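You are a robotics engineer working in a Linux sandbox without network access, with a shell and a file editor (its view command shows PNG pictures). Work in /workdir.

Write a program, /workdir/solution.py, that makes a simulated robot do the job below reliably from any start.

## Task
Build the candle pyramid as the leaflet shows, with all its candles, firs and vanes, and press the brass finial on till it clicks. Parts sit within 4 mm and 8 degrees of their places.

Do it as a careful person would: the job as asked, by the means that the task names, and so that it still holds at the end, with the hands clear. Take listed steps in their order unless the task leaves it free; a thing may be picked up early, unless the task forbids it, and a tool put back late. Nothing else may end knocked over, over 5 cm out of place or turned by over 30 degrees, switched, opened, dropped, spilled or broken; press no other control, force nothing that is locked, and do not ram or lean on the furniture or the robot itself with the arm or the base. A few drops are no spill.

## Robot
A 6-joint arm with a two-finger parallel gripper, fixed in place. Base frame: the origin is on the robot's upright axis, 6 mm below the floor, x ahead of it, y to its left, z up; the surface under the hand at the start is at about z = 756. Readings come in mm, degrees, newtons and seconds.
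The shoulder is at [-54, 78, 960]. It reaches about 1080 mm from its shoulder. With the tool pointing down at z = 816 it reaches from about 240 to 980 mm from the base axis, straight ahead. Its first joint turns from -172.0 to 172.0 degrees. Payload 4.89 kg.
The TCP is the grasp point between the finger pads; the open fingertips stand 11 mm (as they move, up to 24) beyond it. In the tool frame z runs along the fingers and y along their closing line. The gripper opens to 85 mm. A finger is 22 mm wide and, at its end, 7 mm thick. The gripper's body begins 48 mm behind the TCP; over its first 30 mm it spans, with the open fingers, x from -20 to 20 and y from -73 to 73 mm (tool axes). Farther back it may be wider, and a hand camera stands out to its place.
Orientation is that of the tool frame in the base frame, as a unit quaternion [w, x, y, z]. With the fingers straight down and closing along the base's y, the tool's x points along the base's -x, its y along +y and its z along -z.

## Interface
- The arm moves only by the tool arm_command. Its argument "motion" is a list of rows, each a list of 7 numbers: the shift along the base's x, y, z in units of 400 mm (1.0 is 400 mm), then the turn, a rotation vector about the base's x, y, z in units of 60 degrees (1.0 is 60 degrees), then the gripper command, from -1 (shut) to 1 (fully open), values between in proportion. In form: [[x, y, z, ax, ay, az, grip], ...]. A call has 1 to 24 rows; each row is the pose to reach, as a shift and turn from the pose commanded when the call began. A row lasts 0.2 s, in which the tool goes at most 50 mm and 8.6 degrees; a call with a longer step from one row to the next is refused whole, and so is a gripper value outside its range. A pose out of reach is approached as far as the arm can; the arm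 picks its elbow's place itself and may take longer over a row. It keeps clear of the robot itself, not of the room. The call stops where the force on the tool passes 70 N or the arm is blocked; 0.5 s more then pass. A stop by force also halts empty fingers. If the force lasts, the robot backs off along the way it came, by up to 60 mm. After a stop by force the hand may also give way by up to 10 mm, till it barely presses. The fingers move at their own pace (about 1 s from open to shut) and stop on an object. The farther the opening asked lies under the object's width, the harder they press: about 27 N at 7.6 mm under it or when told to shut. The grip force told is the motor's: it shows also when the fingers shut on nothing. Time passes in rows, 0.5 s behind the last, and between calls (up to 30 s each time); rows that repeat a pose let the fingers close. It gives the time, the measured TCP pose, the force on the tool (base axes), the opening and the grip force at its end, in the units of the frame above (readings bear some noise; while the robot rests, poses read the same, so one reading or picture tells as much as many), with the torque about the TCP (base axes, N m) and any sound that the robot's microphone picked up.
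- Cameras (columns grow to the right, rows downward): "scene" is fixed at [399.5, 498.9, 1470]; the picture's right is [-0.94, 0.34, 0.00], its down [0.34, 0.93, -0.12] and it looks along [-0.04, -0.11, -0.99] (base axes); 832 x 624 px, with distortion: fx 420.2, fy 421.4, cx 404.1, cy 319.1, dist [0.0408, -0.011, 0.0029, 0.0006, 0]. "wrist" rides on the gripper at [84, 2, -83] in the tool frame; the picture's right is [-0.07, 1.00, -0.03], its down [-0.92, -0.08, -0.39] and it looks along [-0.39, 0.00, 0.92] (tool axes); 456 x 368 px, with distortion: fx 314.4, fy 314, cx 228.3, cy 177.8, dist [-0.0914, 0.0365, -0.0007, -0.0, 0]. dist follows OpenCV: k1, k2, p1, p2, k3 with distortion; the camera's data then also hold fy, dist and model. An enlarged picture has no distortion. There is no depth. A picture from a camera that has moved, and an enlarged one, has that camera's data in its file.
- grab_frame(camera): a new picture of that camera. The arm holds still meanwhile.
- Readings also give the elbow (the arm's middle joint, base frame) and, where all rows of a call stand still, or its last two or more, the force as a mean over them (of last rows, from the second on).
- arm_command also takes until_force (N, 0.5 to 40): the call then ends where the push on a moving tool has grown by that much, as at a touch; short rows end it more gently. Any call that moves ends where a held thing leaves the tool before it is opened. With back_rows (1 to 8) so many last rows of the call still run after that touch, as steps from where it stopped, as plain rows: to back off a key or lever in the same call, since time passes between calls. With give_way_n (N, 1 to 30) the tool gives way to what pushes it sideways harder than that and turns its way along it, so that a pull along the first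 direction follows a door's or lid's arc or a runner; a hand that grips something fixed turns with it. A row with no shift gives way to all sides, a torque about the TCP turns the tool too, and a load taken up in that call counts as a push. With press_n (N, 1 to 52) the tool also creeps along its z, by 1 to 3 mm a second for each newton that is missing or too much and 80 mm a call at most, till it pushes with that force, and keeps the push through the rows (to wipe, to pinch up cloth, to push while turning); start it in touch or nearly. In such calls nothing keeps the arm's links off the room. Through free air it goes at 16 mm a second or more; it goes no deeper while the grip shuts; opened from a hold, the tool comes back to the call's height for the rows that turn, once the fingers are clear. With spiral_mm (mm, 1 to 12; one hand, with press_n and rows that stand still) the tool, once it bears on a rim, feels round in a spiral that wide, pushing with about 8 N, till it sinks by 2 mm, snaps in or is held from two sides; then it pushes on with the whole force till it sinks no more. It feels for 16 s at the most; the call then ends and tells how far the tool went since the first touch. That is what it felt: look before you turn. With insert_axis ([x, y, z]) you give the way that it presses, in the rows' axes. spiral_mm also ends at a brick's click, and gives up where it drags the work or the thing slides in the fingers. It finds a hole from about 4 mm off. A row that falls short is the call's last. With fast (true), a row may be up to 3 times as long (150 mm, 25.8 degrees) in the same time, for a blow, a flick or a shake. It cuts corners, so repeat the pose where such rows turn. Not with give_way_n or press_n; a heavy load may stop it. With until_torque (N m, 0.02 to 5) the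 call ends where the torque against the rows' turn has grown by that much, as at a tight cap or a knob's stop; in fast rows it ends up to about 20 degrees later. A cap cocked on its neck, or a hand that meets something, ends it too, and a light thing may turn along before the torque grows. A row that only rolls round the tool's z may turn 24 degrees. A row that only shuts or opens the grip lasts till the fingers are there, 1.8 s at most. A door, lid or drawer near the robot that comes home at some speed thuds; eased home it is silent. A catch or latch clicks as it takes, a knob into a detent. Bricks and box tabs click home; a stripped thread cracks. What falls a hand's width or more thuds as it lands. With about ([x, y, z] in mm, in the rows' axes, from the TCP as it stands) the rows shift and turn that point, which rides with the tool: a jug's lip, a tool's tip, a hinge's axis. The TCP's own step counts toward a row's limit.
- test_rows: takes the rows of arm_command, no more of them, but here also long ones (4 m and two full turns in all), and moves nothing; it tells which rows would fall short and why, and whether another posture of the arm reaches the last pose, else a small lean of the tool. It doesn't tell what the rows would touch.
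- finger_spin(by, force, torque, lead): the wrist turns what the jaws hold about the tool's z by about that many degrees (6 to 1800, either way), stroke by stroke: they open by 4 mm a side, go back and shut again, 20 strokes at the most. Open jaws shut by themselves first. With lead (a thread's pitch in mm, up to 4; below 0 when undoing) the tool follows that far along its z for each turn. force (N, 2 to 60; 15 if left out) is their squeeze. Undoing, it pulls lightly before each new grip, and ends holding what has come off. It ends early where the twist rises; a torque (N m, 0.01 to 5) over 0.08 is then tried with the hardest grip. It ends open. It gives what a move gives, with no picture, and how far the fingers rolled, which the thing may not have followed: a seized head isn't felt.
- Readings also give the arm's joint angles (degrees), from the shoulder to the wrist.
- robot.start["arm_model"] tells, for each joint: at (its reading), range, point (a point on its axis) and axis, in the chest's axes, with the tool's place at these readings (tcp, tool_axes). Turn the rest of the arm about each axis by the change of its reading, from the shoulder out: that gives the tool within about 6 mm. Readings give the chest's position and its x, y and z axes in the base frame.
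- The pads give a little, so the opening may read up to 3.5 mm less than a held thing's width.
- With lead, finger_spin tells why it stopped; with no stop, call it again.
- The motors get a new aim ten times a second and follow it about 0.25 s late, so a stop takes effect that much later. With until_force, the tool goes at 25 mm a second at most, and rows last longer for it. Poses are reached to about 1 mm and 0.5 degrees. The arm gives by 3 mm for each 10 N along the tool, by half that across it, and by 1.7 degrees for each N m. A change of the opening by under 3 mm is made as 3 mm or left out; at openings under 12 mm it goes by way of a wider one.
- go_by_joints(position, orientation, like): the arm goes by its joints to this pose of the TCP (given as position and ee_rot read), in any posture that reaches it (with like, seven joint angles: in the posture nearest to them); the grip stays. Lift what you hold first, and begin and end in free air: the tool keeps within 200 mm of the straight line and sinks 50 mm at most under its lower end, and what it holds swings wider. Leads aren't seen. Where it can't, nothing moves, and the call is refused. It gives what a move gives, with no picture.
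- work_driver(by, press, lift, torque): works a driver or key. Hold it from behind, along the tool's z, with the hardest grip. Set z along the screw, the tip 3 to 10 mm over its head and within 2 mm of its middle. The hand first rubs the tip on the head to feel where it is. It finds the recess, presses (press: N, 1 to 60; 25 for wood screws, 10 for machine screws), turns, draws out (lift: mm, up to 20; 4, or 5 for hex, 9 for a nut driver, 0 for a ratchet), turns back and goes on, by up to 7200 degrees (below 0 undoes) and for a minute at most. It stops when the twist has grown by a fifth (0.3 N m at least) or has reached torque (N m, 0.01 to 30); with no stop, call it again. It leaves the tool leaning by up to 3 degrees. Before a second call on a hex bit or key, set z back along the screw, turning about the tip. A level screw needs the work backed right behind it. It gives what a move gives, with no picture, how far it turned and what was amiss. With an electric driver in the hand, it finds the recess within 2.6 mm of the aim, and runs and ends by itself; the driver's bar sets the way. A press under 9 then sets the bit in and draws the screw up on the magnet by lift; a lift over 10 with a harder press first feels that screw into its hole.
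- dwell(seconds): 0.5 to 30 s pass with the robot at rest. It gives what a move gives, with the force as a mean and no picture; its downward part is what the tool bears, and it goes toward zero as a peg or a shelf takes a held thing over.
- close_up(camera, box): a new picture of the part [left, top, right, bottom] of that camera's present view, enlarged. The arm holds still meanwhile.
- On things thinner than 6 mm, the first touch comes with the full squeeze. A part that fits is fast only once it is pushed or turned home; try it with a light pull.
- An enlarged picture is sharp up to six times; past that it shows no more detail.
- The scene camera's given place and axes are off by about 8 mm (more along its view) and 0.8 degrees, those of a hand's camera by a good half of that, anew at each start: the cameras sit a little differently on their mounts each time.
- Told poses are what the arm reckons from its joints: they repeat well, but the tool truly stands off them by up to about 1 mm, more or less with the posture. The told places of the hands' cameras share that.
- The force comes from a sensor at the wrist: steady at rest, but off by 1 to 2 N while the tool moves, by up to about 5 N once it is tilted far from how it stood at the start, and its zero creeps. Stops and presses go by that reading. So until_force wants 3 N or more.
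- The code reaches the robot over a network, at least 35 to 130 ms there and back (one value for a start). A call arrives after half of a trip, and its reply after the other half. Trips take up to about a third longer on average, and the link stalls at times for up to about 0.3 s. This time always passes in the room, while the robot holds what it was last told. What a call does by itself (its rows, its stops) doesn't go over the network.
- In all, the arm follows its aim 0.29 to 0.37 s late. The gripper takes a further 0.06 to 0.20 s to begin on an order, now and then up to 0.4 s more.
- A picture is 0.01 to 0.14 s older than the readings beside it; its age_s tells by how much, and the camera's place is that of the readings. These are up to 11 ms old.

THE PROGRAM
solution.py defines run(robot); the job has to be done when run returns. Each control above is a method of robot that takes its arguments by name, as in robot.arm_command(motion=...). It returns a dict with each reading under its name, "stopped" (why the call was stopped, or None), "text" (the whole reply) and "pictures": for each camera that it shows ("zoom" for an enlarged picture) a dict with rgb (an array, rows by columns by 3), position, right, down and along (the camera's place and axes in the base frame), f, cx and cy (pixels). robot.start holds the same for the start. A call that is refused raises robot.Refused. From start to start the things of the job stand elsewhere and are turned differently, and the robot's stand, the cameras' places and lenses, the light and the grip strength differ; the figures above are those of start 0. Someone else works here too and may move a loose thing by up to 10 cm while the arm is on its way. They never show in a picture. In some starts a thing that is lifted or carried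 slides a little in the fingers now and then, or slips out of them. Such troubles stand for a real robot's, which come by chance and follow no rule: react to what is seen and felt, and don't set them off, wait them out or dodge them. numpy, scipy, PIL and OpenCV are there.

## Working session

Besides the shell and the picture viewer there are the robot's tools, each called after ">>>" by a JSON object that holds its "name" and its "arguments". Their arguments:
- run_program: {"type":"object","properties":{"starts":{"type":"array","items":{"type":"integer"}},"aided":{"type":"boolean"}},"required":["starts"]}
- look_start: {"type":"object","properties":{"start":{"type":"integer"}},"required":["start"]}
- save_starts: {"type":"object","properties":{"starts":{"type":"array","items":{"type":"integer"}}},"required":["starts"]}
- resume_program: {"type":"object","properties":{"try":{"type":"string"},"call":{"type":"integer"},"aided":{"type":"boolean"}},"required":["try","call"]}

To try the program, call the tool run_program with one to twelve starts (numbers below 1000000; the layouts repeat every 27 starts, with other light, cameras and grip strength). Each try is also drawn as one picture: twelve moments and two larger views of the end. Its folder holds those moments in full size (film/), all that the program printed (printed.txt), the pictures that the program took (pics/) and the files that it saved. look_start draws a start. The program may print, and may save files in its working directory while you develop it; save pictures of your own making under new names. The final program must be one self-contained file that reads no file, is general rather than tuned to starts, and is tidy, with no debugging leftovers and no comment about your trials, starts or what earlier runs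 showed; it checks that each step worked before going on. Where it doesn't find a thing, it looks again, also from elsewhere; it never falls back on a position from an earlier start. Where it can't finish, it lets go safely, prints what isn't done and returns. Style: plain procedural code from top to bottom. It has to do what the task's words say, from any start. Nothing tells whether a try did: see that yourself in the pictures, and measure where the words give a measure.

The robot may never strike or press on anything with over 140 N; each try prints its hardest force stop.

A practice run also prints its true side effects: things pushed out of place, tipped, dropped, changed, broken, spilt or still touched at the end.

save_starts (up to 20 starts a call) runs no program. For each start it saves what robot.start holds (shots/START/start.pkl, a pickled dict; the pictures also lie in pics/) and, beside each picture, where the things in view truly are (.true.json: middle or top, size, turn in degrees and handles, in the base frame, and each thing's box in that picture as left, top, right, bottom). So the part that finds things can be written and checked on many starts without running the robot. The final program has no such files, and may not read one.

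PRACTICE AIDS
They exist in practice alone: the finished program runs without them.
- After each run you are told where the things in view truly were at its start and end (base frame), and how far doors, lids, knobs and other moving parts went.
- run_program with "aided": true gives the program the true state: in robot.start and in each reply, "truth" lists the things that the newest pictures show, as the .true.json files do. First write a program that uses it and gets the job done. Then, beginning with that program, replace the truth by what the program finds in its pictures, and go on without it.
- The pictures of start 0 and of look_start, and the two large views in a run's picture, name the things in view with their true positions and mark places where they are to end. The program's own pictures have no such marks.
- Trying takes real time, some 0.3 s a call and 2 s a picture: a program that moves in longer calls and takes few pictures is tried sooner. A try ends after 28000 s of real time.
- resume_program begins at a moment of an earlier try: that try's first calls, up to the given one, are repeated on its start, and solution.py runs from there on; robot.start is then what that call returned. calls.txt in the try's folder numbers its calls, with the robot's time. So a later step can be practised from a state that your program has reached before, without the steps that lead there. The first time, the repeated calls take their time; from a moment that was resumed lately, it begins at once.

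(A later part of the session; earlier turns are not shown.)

```bash
cd /workdir && ls . src dev && cat src/10_basics.py src/20_shapes.py
```

```text
.:
__pycache__
cache
dev
pics
runs
shots
solution.py
src
start0

dev:
__pycache__
a.png
b.png
ba.py
build.sh
c.png
dims.py
fy
gather.py
lib.py
mont.py
ortho.py
rect.py
sheet.py
sheet_scene_0.png
sheet_scene_18.png
sheet_scene_9.png
sheet_wrist_0.png
sheet_wrist_12.png
sheet_wrist_24.png
show.py
t_base.py
t_cal.py
t_dims.py
t_mat.py
t_search.py
t_view.py
x.py

src:
10_basics.py
20_shapes.py
30_robot.py
40_fit.py
45_search.py
50_survey.py
"""Builds the candle pyramid: finds every part with the hand camera, plans a grasp, fits it and checks it."""
import functools
import itertools

import cv2
import numpy as np
from scipy.optimize import least_squares
from scipy.spatial import ConvexHull
from scipy.spatial.transform import Rotation

# Lengths are in mm and angles in degrees. A pose is a 4 x 4 matrix.
X, Y, Z = np.eye(3)
S = {}  # what is known of the robot and the work


# ---------------------------------------------------------------- poses

def shift(x=0.0, y=0.0, z=0.0):
    pose = np.eye(4)
    pose[:3, 3] = x, y, z
    return pose


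def turn(vector):
    pose = np.eye(4)
    pose[:3, :3] = cv2.Rodrigues(np.radians(vector))[0]
    return pose


def inv(pose):
    return np.linalg.inv(pose)


def carry(pose, points):
    return np.asarray(points) @ pose[:3, :3].T + pose[:3, 3]


def norm(vectors):
    return np.sqrt((np.asarray(vectors) ** 2).sum(-1))


def unit(vectors):
    return vectors / np.maximum(norm(vectors), 1e-9)[..., None]


def wrap(angle, period=360):
    return (angle + period / 2) % period - period / 2


def bearing(vector):
    return np.degrees(np.arctan2(vector[1], vector[0]))


def angle_between(a, b):
    return np.degrees(np.arccos(np.clip((unit(a) * unit(b)).sum(-1), -1, 1)))


def turn_between(a, b):
    return Rotation.from_matrix(b[:3, :3] @ a[:3, :3].T).as_rotvec(degrees=True)


def turn_about(point, vector):
    return shift(*point) @ turn(vector) @ shift(*-np.asarray(point))


def level(pose):
    """The pose with the same place and heading, stood upright."""
    return shift(*pose[:3, 3]) @ turn(Z * bearing(pose[:3, 0]))


def line(a, b, step=45.0):
    """Poses from a (left out) straight to b, no farther apart than one row may go."""
    way, twist = b[:3, 3] - a[:3, 3], turn_between(a, b)
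    count = int(max(1, np.ceil(norm(way) / step), np.ceil(norm(twist) / 8)))
    return [shift(*way * t) @ turn_about(a[:3, 3], twist * t) @ a for t in np.arange(1, count + 1) / count]


# ---------------------------------------------------------------- the arm's geometry

def read_arm(start):
    model = start["arm_model"]
    point, axis = np.array(model["point"]), np.array(model["axis"])
    S["shoulder"] = point[0] + start["chest position"]
    S["offset"] = (point[5] - point[0]) @ axis[1]
    S["upper"], S["fore"] = norm(np.cross(point[[3, 4]] - point[[1, 3]], axis[1]))
    S["wrist"] = abs((point[6] - point[5]) @ axis[5])
    S["hand"] = (np.array(model["tcp"]) - point[5]) @ axis[6]
    S["limits"] = np.delete(model["range"], 2, axis=0)


def posture(poses):
    """Joint angles for tool poses (elbow up), the stretch that the arm has to spare, and the wrist's axes."""
    poses = np.asarray(poses).reshape(-1, 4, 4)
    x, z = poses[:, :3, 0], poses[:, :3, 2]
    centre = poses[:, :3, 3] - S["hand"] * z - S["shoulder"]
    pan = np.arctan2(centre[:, 1], centre[:, 0]) - np.arcsin(np.minimum(1, S["offset"] / norm(centre[:, :2])))
    ahead = np.c_[np.cos(pan), np.sin(pan), 0 * pan]
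    side = np.cross(Z, ahead)
    link = unit(np.cross(side, z))
    joint = centre + S["wrist"] * link
    out, up = (joint * ahead).sum(1), joint[:, 2]
    span, a, b = np.hypot(out, up), S["upper"], S["fore"]
    elbow = np.arccos(np.clip((span ** 2 - a * a - b * b) / (2 * a * b), -1, 1))
    lift = np.arctan2(out, up) - np.arctan2(b * np.sin(elbow), a + b * np.cos(elbow))
    bend = lift + elbow - np.arctan2(link[:, 2], -(link * ahead).sum(1))
    swing = np.arccos(np.clip((side * z).sum(1), -1, 1))
    roll = np.arctan2((np.cross(link, x) * z).sum(1), (link * x).sum(1))
    return np.degrees(np.c_[pan, lift, elbow, bend, swing, roll]), a + b - span, side, link


def pose_at(joints):
    pan, lift, elbow, bend, swing, roll = joints
    return (shift(*S["shoulder"]) @ turn(Z * pan) @ turn(Y * lift) @ shift(0, S["offset"], S["upper"])
            @ turn(Y * elbow) @ shift(z=S["fore"]) @ turn(-Y * bend) @ shift(x=S["wrist"])
            @ turn(X * (90 - swing)) @ turn(Y * 180) @ turn(Z * roll) @ shift(z=S["hand"]))


def reachable(poses, spare=1.0):
    joints, stretch, _, _ = posture(poses)
    inside = ((joints > S["limits"][:, 0] + 2) & (joints < S["limits"][:, 1] - 2)).all(1)
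    unfolded = (joints[:, 2] < 152) & (joints[:, 1] > -40) & (abs(joints[:, 4] - 90) < 65)
    return inside & unfolded & (stretch >= spare)


def drawn_in(pose, spare):
    """The pose, moved level toward the robot as far as it takes to leave that much stretch to spare."""
    for _ in range(12):
        short = spare - posture(pose)[1][0]
        if short < 0.02:
            break
        pose = shift(*unit((S["shoulder"] - pose[:3, 3])[:2]) * short) @ pose
    return pose


def sweep(a, b):
    """Poses from a (left out) to b with all joints turning evenly."""
    first, last = posture([a, b])[0]
    fine = np.array([pose_at(first + (last - first) * t) for t in np.linspace(0, 1, 13)])
    pace = max(max(norm(q[:3, 3] - p[:3, 3]) / 45, norm(turn_between(p, q)) / 7.8) for p, q in zip(fine, fine[1:]))
    count = max(1, int(np.ceil(12 * pace)))
    return [pose_at(first + (last - first) * t) for t in np.arange(1, count) / count] + [b]


# ---------------------------------------------------------------- shapes

def circle(radius, x=0.0, y=0.0):
    angles = np.radians(np.arange(0, 360, 7.5))
    return np.c_[np.cos(angles), np.sin(angles)] * radius + [x, y]


def oblong(x0, x1, y0, y1):
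    return np.array([[x0, y0], [x1, y0], [x1, y1], [x0, y1]], float)


def rounded(length, width, radius):
    corners = oblong(length / 2 - radius, radius - length / 2, width / 2 - radius, radius - width / 2)
    return np.vstack([np.roll(circle(radius, *corner), -12 * k, 0)[:13:2] for k, corner in enumerate(corners)])


def ring(outline, z):
    return np.c_[outline, np.full(len(outline), z)]


def prism(outline, bottom, top):
    """A solid is a stack of rings."""
    return np.array([ring(outline, bottom), ring(outline, top)])


def lathe(profile, x=0.0, y=0.0):
    return np.array([ring(circle(radius, x, y), z) for radius, z in profile])


def spread(starts, ends, step):
    """Points spread evenly over line segments, the segment of each and the length that it stands for."""
    counts = np.ceil(norm(ends - starts) / step).astype(int)
    which = np.repeat(np.arange(len(starts)), counts)
    share = (np.arange(len(which)) - (counts.cumsum() - counts)[which] + 0.5) / counts[which]
    return starts[which] + (ends - starts)[which] * share[:, None], which, norm(ends - starts)[which] / counts[which]


def solid_edges(rings):
    """All edges of a solid: their ends and the normals of the two faces that meet there."""
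    onward = np.roll(rings, -1, 1)
    walls = unit(np.cross((onward - rings)[:-1], np.diff(rings, axis=0)))
    lid = np.broadcast_to(unit(np.cross(rings[0], onward[0]).sum(0)), rings[:1].shape)
    faces = np.vstack([-lid, walls, lid])
    return np.vstack([np.stack([rings, onward, faces[:-1], faces[1:]], 2).reshape(-1, 4, 3),
                      np.stack([rings[:-1], rings[1:], walls, np.roll(walls, 1, 1)], 2).swapaxes(0, 1).reshape(-1, 4, 3)])


def make_shape(solids, holes=(), scale=1.0, step=1.0):
    """Edge points to fit to pictures, convex pieces that hide things, and skin points to keep clear of."""
    solids = [solid * scale for solid in solids]
    edges = [solid_edges(solid) for solid in solids]
    plain = sum(map(len, edges))
    for rim in holes:
        onward = np.roll(rim, -1, 0)
        facing_out = np.broadcast_to(unit(np.cross(rim, onward).sum(0)), rim.shape)
        edges.append(np.stack([rim * scale, onward * scale, facing_out, facing_out], 1))
    edges = np.vstack(edges)
    points, which, lengths = spread(edges[:, 0], edges[:, 1], step)
    planes, skin = [], []
    for solid in solids:
        solid = solid[:, ::3 if solid.shape[1] == 48 and np.ptp(solid[..., 0]) < 40 else 1]
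        for pair in zip(solid, solid[1:]):
            if norm(pair[0].mean(0) - pair[1].mean(0)) > 1.6:
                planes.append(np.unique(ConvexHull(np.vstack(pair)).equations.round(4), axis=0))
        closed = np.vstack([0 * solid[:1] + solid[0].mean(0), solid, 0 * solid[:1] + solid[-1].mean(0)])
        for low, high in zip(closed, closed[1:]):
            for share in np.linspace(0, 1, 2 + int(norm(high - low).max() / (2 * step))):
                hoop = low + (high - low) * share
                skin += [hoop, spread(hoop, np.roll(hoop, -1, 0), 2 * step)[0]]
    skin = np.vstack(skin)
    skin = skin[np.unique(np.floor(skin / (3 * step)), axis=0, return_index=True)[1]]
    corners = np.vstack([solid.reshape(-1, 3) for solid in solids])
    corners = corners[ConvexHull(corners).vertices]
    middle = (corners.min(0) + corners.max(0)) / 2
    return {"points": points, "lengths": lengths, "along": unit(edges[:, 1] - edges[:, 0])[which],
            "faces": edges[which, 2:], "sharp": (angle_between(edges[:, 2], edges[:, 3]) > 35)[which],
            "rim": which >= plain, "planes": np.vstack(planes), "pieces": np.cumsum([0, *map(len, planes[:-1])]),
            "skin": skin, "corners": corners, "middle": middle, "radius": norm(corners - middle).max()}


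# The kit at its full size; the base tells the size of the one on the table.
CUPS = [(94, 48), (-94, 48), (94, -48), (-94, -48)]
POSTS = [(68, 0), (-68, 0)]
FIR_SEATS = [turn(Z * angle) @ shift(35, 0, 8) for angle in (0, 120, 240)]
VANE_SEATS = [turn(Z * angle) @ shift(23, 0, 16) for angle in (0, 180, 60, 240, 120, 300)]
RACKS = {"vane rack": (290, 36, 13.4), "fir rack": (140, 26, 7.6), "candle rack": (171, 28, 15.3),
         "pillar rack": (150, 28, 14)}
PILLAR = [(4.1, 0), (5.5, 1.4), (5.5, 14.3), (9.3, 14.3), (9.3, 28.5), (6.1, 32.6), (8.4, 38.5), (6.1, 44.5), (9.3, 55.6)]
PROFILES = {
    "cup": [(16, 0), (16, 0.6), (9.8, 0.6), (9.8, 14.1)],
    "pin": [(12.7, 0), (12.7, 3), (3, 3), (3, 13.6), (1.8, 15)],
    "candle": [(5.5, 0), (7, 1.5), (7, 70), (2, 74), (0.7, 74), (0.7, 81)],
    "turntable": [(50, 0), (50, 8), (10.5, 8), (10.5, 34)],
    "fir": [(1.7, 0), (3, 1.3), (3, 6.8), (11.5, 6.8), (11.5, 18.7), (6.5, 28), (9.5, 28), (4, 40), (6.8, 40), (0.5, 55)],
    "shaft": [(3.5, 0), (5, 1.5), (5, 47.6), (7.5, 50), (7.5, 70), (5, 72), (5, 115), (3, 115), (3, 142), (2.2, 143)],
    "pillar": PILLAR + [(radius, 129 - z) for radius, z in PILLAR[::-1]],
    "hub": [(31.8, 0), (31.8, 16)],
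    "finial": [(9, 0), (9, 23.9), (3.9, 29.1), (0.6, 36)],
}
BLADE = [(20.3, 8), (81.8, 20), (87.6, 17.2), (93.4, 2.6)]
ROUND = ("candle", "fir", "shaft", "pillar", "finial")
# Colours as log(red / green) and log(blue / green): the palest and the deepest shade, and the tolerance.
COLOURS = {"red": ((1.4, 0), (2.2, 0.3), 0.55), "green": ((-0.5, -0.45), (-0.8, -0.7), 0.3),
           "white": ((0, 0), (0.02, -0.04), 0.12), "orange": ((0.37, -0.38), (0.72, -0.72), 0.22),
           "pale": ((0.05, -0.24), (0.2, -0.52), 0.15), "honey": ((0.15, -0.42), (0.6, -0.85), 0.22),
           "brass": ((0.2, -0.85), (0.45, -2), 0.4), "brown": ((0.28, -0.22), (0.5, -0.42), 0.2),
           "blue": ((-0.06, 0.1), (-0.3, 0.4), 0.12)}
PAINT = {"candle": "red", "fir": "green", "turntable": "white", "shaft": "honey", "vane": "pale", "finial": "brass",
         "mat": "blue", "leaflet": "white", **dict.fromkeys(RACKS, "brown"),
         **dict.fromkeys(("base", "pillar", "crossbar", "hub"), "orange")}
STEPS = {"candle": 4, "turntable": 1, "fir": 3, "shaft": 1, "pillar": 2, "crossbar": 1, "hub": 1, "vane": 6, "finial": 1}
PERIOD = {"turntable": 120, "hub": 60, "crossbar": 180, **dict.fromkeys(RACKS, 180)}
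MAT_THICKNESS, BASE_THICKNESS = 8, 18


def kit_solids():
    """For each kind of thing, its solids and the rims of its holes."""
    square = ring(oblong(-1, 1, -1, 1) * 3.33, 0)
    hub_holes = [ring(circle(3.35), 16)] + [carry(seat, square) for seat in VANE_SEATS]
    kit = {kind: ([lathe(PROFILES[kind])], []) for kind in ("candle", "fir", "shaft", "pillar")}
    kit["base"] = ([prism(rounded(229.6, 137.8, 16), -17, 0), lathe(PROFILES["pin"])]
                   + [lathe(PROFILES["cup"], *cup) for cup in CUPS],
                   [ring(circle(5.8, *post), 0) for post in POSTS] + [ring(circle(7.3, *cup), 14.1) for cup in CUPS])
    kit["turntable"] = ([lathe(PROFILES["turntable"])],
                        [ring(circle(5.15), 34)] + [carry(seat, ring(circle(3.25), 0)) for seat in FIR_SEATS])
    kit["crossbar"] = ([prism(rounded(167.7, 25.8, 11.7), 0, 12)],
                       [ring(circle(5.2), 12)] + [ring(circle(5.7, *post), 12) for post in POSTS])
    kit["hub"] = ([lathe(PROFILES["hub"])], hub_holes)
    kit["vane"] = ([prism(oblong(-4.5, 30, -5.8, 5.8), 0, 10.4), prism(oblong(-3, 3, -3, 3), -13, 0),
                    carry(shift(z=5.2) @ turn(X * 27.5), prism([(x, -y) for x, y in BLADE] + BLADE[::-1], -1.1, 1.1))], [])
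    kit["finial"] = ([lathe(PROFILES["finial"])], [ring(circle(3.3), 0)[::-1]])
    for kind, (length, width, height) in RACKS.items():
        kit[kind] = ([prism(rounded(length, width, 4), 0, height)], [])
    return kit


def make_shapes(scale):
    S["scale"] = scale
    S["shapes"] = {kind: make_shape(solids, holes, scale) for kind, (solids, holes) in kit_solids().items()}
    S["shapes"]["mat"] = make_shape([prism(oblong(-359, 359, -164, 164), -2, 0)],
                                    [ring(oblong(-351.5, 351.5, -156.5, 156.5), 0)], scale, 4)
    S["shapes"]["leaflet"] = make_shape([prism(oblong(-202, 202, 0, 290), -3, 0)], step=3)


def fingertip(width):
    """How far the fingertips stand beyond the TCP at this opening."""
    return np.sqrt(57.15 ** 2 - (width / 2 - 6) ** 2) - 33.15


def finger_boxes(width):
    """Pad, its support and the links of the finger on the tool's +y side, each as its low and its high corner."""
    y, z = width / 2, fingertip(width)
    return np.array([[(-11, y, z - 37.5), (11, y + 7, z)], [(-7.5, y + 7, z - 40), (7.5, y + 13.5, z - 6.5)],
                     [(-14, y + 1, z - 60), (14, y + 25, z - 37)], [(-19, y + 1, -95), (19, y + 42, z - 43)]])


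@functools.cache
def hand_shape(width):
    boxes = [prism(oblong(low[0] - 1, high[0] + 1, low[1] - 0.6, high[1] + 1), low[2], high[2] + 1)
             for low, high in finger_boxes(width)]
    return make_shape(boxes + [carry(turn(Z * 180), box) for box in boxes], step=20)


def new_thing(kind, pose):
    return {"kind": kind, "pose": pose, "shape": S["shapes"][kind], "built": False}


def middle_of(thing):
    return carry(thing["pose"], thing["shape"]["middle"])


def corners_of(thing):
    return carry(thing["pose"], thing["shape"]["corners"])


def others(*left_out):
    return [thing for thing in S["things"] if all(thing is not one for one in left_out)]


def depth_in(thing, points):
    """How deep the points lie inside the thing; outside it this is negative."""
    shape = thing["shape"]
    heights = carry(inv(thing["pose"]), points) @ shape["planes"][:, :3].T + shape["planes"][:, 3]
    return -np.maximum.reduceat(heights, shape["pieces"], 1).min(1)
```

```bash
cd /workdir && cat src/30_robot.py src/40_fit.py
```

```text
# ---------------------------------------------------------------- moving and taking pictures

def note(reply):
    tool = shift(*reply["position"])
    tool[:3, :3] = Rotation.from_quat(np.roll(reply["ee_rot"], -1)).as_matrix()
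    S.update(tool=tool, width=reply["grip_width"])
    return reply


def follow(path, rest=1, **options):
    """Moves the tool through the poses. The reply's "stopped" says why, if it did not get to the end."""
    path = list(path) + [path[-1]] * rest
    for part in np.array_split(np.array(path), -(-len(path) // 24)):
        here = S["tool"]
        rows = [[*(pose[:3, 3] - here[:3, 3]) / 400, *turn_between(here, pose) / 60, S["grip"] / 42.5 - 1]
                for pose in part]
        reply = note(S["robot"].arm_command(motion=np.round(rows, 7).tolist(), **options))
        if "out of reach" in reply["text"]:
            reply["stopped"] = reply["stopped"] or "out of reach"
        if reply["stopped"]:
            break
    return reply


def set_grip(opening, rest=1):
    S["grip"] = float(np.clip(opening, 0, 85))
    return follow([S["tool"]], rest)


def camera_pose(picture):
    pose = shift(*picture["position"])
    pose[:3, :3] = Rotation.from_matrix(np.c_[picture["right"], picture["down"], picture["along"]]).as_matrix()
    return pose


def snap(points=None, margin=0.0, camera="wrist"):
    """A picture without distortion, enlarged to show the points and a margin (mm) round them."""
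    lens = S["lenses"][camera]
    size = np.array(lens["rgb"].shape[1::-1], float)
    low, high = 0 * size, size
    if points is not None:
        local = carry(inv(S["tool"] @ S["mount"]), points)
        depth = np.maximum(local[:, 2:], 30)
        flat = np.clip(local[:, :2] / depth, -1.2, 1.2)
        spots = flat * (1 + lens["dist"][0] * norm(flat)[:, None] ** 2) * lens["f"] + [lens["cx"], lens["cy"]]
        pad = margin * lens["f"] / depth
        low, high = np.clip((spots - pad).min(0), 0, size), np.clip((spots + pad).max(0), 0, size)
        half = size * max(((high - low) / size).max(), 1 / 6) / 2
        middle = np.clip((low + high) / 2, half, size - half)
        low, high = middle - half, middle + half
    picture = S["robot"].close_up(camera=camera, box=[int(round(k)) for k in (*low, *high)])["pictures"]["zoom"]
    view = {"rgb": picture["rgb"], "f": picture["f"], "centre": np.array([picture["cx"], picture["cy"]]),
            "eye": camera_pose(picture)}
    if camera == "wrist":
        tool = view["eye"] @ inv(S["told mount"])
        view.update(tool=tool, eye=tool @ S["mount"], width=S["width"])
    return view


def project(view, points):
    local = carry(inv(view["eye"]), points)
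    return local[..., :2] / np.maximum(local[..., 2:], 1) * view["f"] + view["centre"], local[..., 2]


def in_picture(view, spots, border=3):
    return ((spots > border) & (spots < np.array(view["rgb"].shape[1::-1]) - 1 - border)).all(-1)


def sample(image, spots):
    """The image's values at an array of pixel places with two leading axes."""
    return cv2.remap(image, spots.astype(np.float32), None, cv2.INTER_LINEAR, borderMode=cv2.BORDER_REPLICATE)


def pointing_down(yaw):
    return turn(Z * yaw) @ turn(Y * 180)


def viewpoint(target, distance, yaw, lean=(0, 0)):
    """A tool pose from which the hand camera has the target in its free upper middle; it leans out where need be."""
    ray = S["mount"][:3, :3] @ unit(np.array([0, -0.12, 1]))
    upright = pointing_down(yaw) @ turn([*lean, 0])
    sight = upright[:3, :3] @ ray
    eye = target - sight * distance
    for _ in range(30):
        wanted = unit(target - eye)
        tool = turn(unit(np.cross(sight, wanted)) * angle_between(sight, wanted)) @ upright
        tool[:3, 3] = eye - carry(tool, S["mount"][:3, 3])
        short = 20 - posture(tool)[1][0]
        if short < 2:
            break
        eye = eye + unit((S["shoulder"] - eye) * [1, 1, 0]) * short * 0.6
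    return tool


# ---------------------------------------------------------------- fitting shapes to pictures

def hidden(view, points, things):
    """Which of the points the things or the fingers hide from the camera."""
    eye = view["eye"][:3, 3]
    covered = np.zeros(len(points), bool)
    sights = unit(points - eye)
    for thing in [*things, {"pose": view["tool"], "shape": hand_shape(round(view["width"] * 2) / 2)}]:
        shape, offset = thing["shape"], middle_of(thing) - eye
        near = ~covered & (offset @ offset - (sights @ offset) ** 2 < shape["radius"] ** 2)
        if near.any():
            planes = (shape["planes"] @ inv(thing["pose"])).astype(np.float32)
            here = points[near].astype(np.float32) @ planes[:, :3].T + (planes[:, 3] + np.float32(0.15))
            rise = (eye - points[near]).astype(np.float32) @ planes[:, :3].T
            crossing = -here / np.where(rise == 0, np.float32(1e-9), rise)
            enters = np.maximum.reduceat(np.where(rise < 0, crossing, 0), shape["pieces"], 1)
            leaves = np.minimum.reduceat(np.where(rise >= 0, crossing, 1), shape["pieces"], 1)
            covered[near] = (enters < leaves).any(1)
    return covered


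def visible_edges(view, thing, around, most=260):
    """Indices of the thing's edge points that show in the picture, and how surely each shows."""
    shape = thing["shape"]
    to_eye = carry(inv(thing["pose"]), view["eye"][:3, 3]) - shape["points"]
    front = np.einsum("ijk,ik->ij", shape["faces"], to_eye) > 0
    outline = front[:, 0] != front[:, 1]
    chosen = np.flatnonzero(outline | front[:, 0] & (shape["sharp"] | shape["rim"]))
    spots, depth = project(view, carry(thing["pose"], shape["points"][chosen]))
    seen = in_picture(view, spots) & (depth > 20)
    chosen, depth = chosen[seen], depth[seen]
    pixels = shape["lengths"][chosen] * norm(np.cross(shape["along"][chosen], unit(to_eye[chosen]))) * view["f"] / depth
    chosen = chosen[np.diff(np.floor(np.r_[0, pixels.cumsum()] / max(2.0, pixels.sum() / most))) > 0]
    chosen = chosen[~hidden(view, carry(thing["pose"], shape["points"][chosen]), [thing, *around])]
    return chosen, np.where(outline | shape["rim"], 1.0, 0.5)[chosen]


def slopes(view):
    """The picture as brightness and two colour differences, and its slopes to the right and downward."""
    if "slopes" not in view:
        mix = np.float32([[0.33, 0.34, 0.33], [0.9, -0.9, 0], [0.4, 0.4, -0.8]])
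        image = cv2.GaussianBlur(view["rgb"].astype(np.float32) @ mix.T, (0, 0), 0.6 if view["f"] < 600 else 1.0)
        view["slopes"] = image, cv2.Sobel(image, -1, 1, 0) / 8, cv2.Sobel(image, -1, 0, 1) / 8
    return view["slopes"]


def find_edges(view, points, along, reach):
    """For each edge point, the clearest picture edges beside it: their offsets (mm) along a normal and their clarity."""
    image, right, down = slopes(view)
    spots, depth = project(view, points)
    normal = unit(np.cross(points - view["eye"][:3, 3], along))
    across = (normal @ view["eye"][:3, :3])[:, :2]
    pixel = depth * norm(across) / view["f"]
    across = unit(across).astype(np.float32)[:, None]
    span = int(np.clip(reach / np.median(pixel), 3, 70)) + 1
    steps = np.arange(-span, span + 1)
    places = spots[:, None] + steps[:, None] * across
    gx, gy = sample(right, places), sample(down, places)
    slope = norm(gx * across[..., :1] + gy * across[..., 1:])
    sideways = norm(gy * across[..., :1] - gx * across[..., 1:])
    before, at, after = slope[:, :-2], slope[:, 1:-1], slope[:, 2:]
    strength = np.maximum(at - 1.5 * sideways[:, 1:-1], 0) * (at > before) * (at >= after)
    strength /= 1.5 + 0.03 * sample(image, places[:, span - 3:span + 4:2])[..., 0].mean(1, keepdims=True)
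    offsets = (steps[1:-1] + np.clip((after - before) / 2 / np.maximum(2 * at - before - after, 1e-6), -1, 1))
    best = np.argsort(-strength, 1)[:, :5]
    strength = np.take_along_axis(strength, best, 1)
    return normal, np.take_along_axis(offsets, best, 1) * pixel[:, None], strength ** 2 / (1 + strength ** 2), pixel


def gather_edges(thing, views, edges, reach):
    rows = []
    for view, (chosen, trust) in zip(views, edges):
        if len(chosen) > 5:
            points = carry(thing["pose"], thing["shape"]["points"][chosen])
            along = thing["shape"]["along"][chosen] @ thing["pose"][:3, :3].T
            rows.append((points, trust / max(1, len(chosen) / 60), *find_edges(view, points, along, reach)))
    return [np.concatenate(column) for column in zip(*rows)]


def fit(thing, views, slack=(5, 5, 5, 8, 8, 8), reach=3.0, frame=None, around=(), growth=0.0):
    """A copy of the thing, moved so that its edges lie on those in the pictures.

    slack says how far it may be off along and about the axes of the frame; growth does so for its size.
    The copy's "support" is the share of its visible edges that were found.
    """
    frame = shift(*middle_of(thing)) if frame is None else frame
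    stiffness = 1 / np.maximum(np.r_[slack[:3], np.radians(slack[3:]), growth], 1e-6) ** 2
    start, found, change = thing["pose"], dict(thing, support=0.0, shown=0.0), np.zeros(7)
    reaches = [r for r in reach / 1.7 ** np.arange(6) if r > 0.6] + [0.5, 0.5]
    for stage, tolerance in enumerate(reaches):
        if stage % 2 == 0:
            edges = [visible_edges(view, found, around) for view in views]
        columns = gather_edges(found, views, edges, 1.6 * tolerance)
        if not columns:
            return dict(thing, support=0.0, shown=0.0)
        points, trust, normal, offsets, clarity, pixel = columns
        local, normal = carry(inv(frame), points) - change[:3], normal @ frame[:3, :3]
        jacobian = np.c_[normal, np.cross(local, normal), (local * normal).sum(1)]
        width, step, rows = np.hypot(0.6 * tolerance, 0.7 * pixel)[:, None], np.zeros(7), np.arange(len(points))
        for _ in range(4):
            merit = clarity / (1 + ((offsets - (jacobian @ step)[:, None]) / width) ** 2 / 2) ** 2
            best = merit.argmax(1)
            weight = trust * merit[rows, best] / (0.3 ** 2 + (0.7 * pixel) ** 2)
            step = np.linalg.solve(jacobian.T * weight @ jacobian + np.diag(stiffness),
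                                   jacobian.T * weight @ offsets[rows, best] - stiffness * change)
        change += step
        moved = shift(*change[:3]) @ turn(np.degrees(change[3:6])) @ np.diag([*[1 + change[6]] * 3, 1])
        found.update(pose=frame @ moved @ inv(frame) @ start, shown=trust.sum(),
                     support=trust @ merit[rows, best] / trust.sum())
    return found


def calibrate(views):
    """Finds how the hand camera truly sits from points that several pictures share, and returns those points."""
    sift = cv2.SIFT_create(1500, contrastThreshold=0.01, enable_precise_upscale=True)
    rays, marks = [], []
    for view in views:
        keys, descriptions = sift.detectAndCompute(cv2.cvtColor(view["rgb"], cv2.COLOR_RGB2GRAY), None)
        rays.append(ring((np.reshape([key.pt for key in keys], (-1, 2)) - view["centre"]) / view["f"], 1))
        marks.append(descriptions)
    pairs, sights = [], []
    for i, j in itertools.combinations([k for k in range(len(views)) if len(rays[k]) > 10], 2):
        matches = [a for a, b in cv2.BFMatcher().knnMatch(marks[i], marks[j], k=2) if a.distance < 0.7 * b.distance]
        for match in sorted(matches, key=lambda m: m.distance)[:200]:
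            pairs.append((i, j))
            sights.append((rays[i][match.queryIdx], rays[j][match.trainIdx]))
    pairs, sights, tools = np.array(pairs), unit(np.array(sights)), np.array([view["tool"] for view in views])

    def mount(change):
        return S["told mount"] @ shift(*change[:3]) @ turn(change[3:] / 6)

    def meet(change):
        eyes = (tools @ mount(change))[pairs]
        a, b = np.einsum("npij,npj->pni", eyes[..., :3, :3], sights)
        gap, normal = eyes[:, 1, :3, 3] - eyes[:, 0, :3, 3], np.cross(a, b)
        miss = 400 * (normal * gap).sum(1) / np.maximum(np.hypot(norm(np.cross(gap, a)), norm(np.cross(gap, b))), 1)
        distance = (np.cross(gap, b) * normal).sum(1) / np.maximum(norm(normal), 1e-6) ** 2
        return miss, eyes[:, 0, :3, 3] + a * distance[:, None], norm(normal)

    change = np.zeros(6)
    for limit, spread_px in ((20, 3), (4, 0.7), (1.2, 0.3)):
        miss, points, parallax = meet(change)
        good = (abs(miss) < limit) & (abs(points[:, 2] - TABLE_HEIGHT - 80) < 140) & (parallax > 0.15)
        pairs, sights = pairs[good], sights[good]
        change = least_squares(lambda c: np.r_[meet(c)[0], c / 30], change, loss="cauchy", f_scale=spread_px).x
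    S["mount"] = mount(change)
    for view in views:
        view["eye"] = view["tool"] @ S["mount"]
    return meet(change)[1]
```

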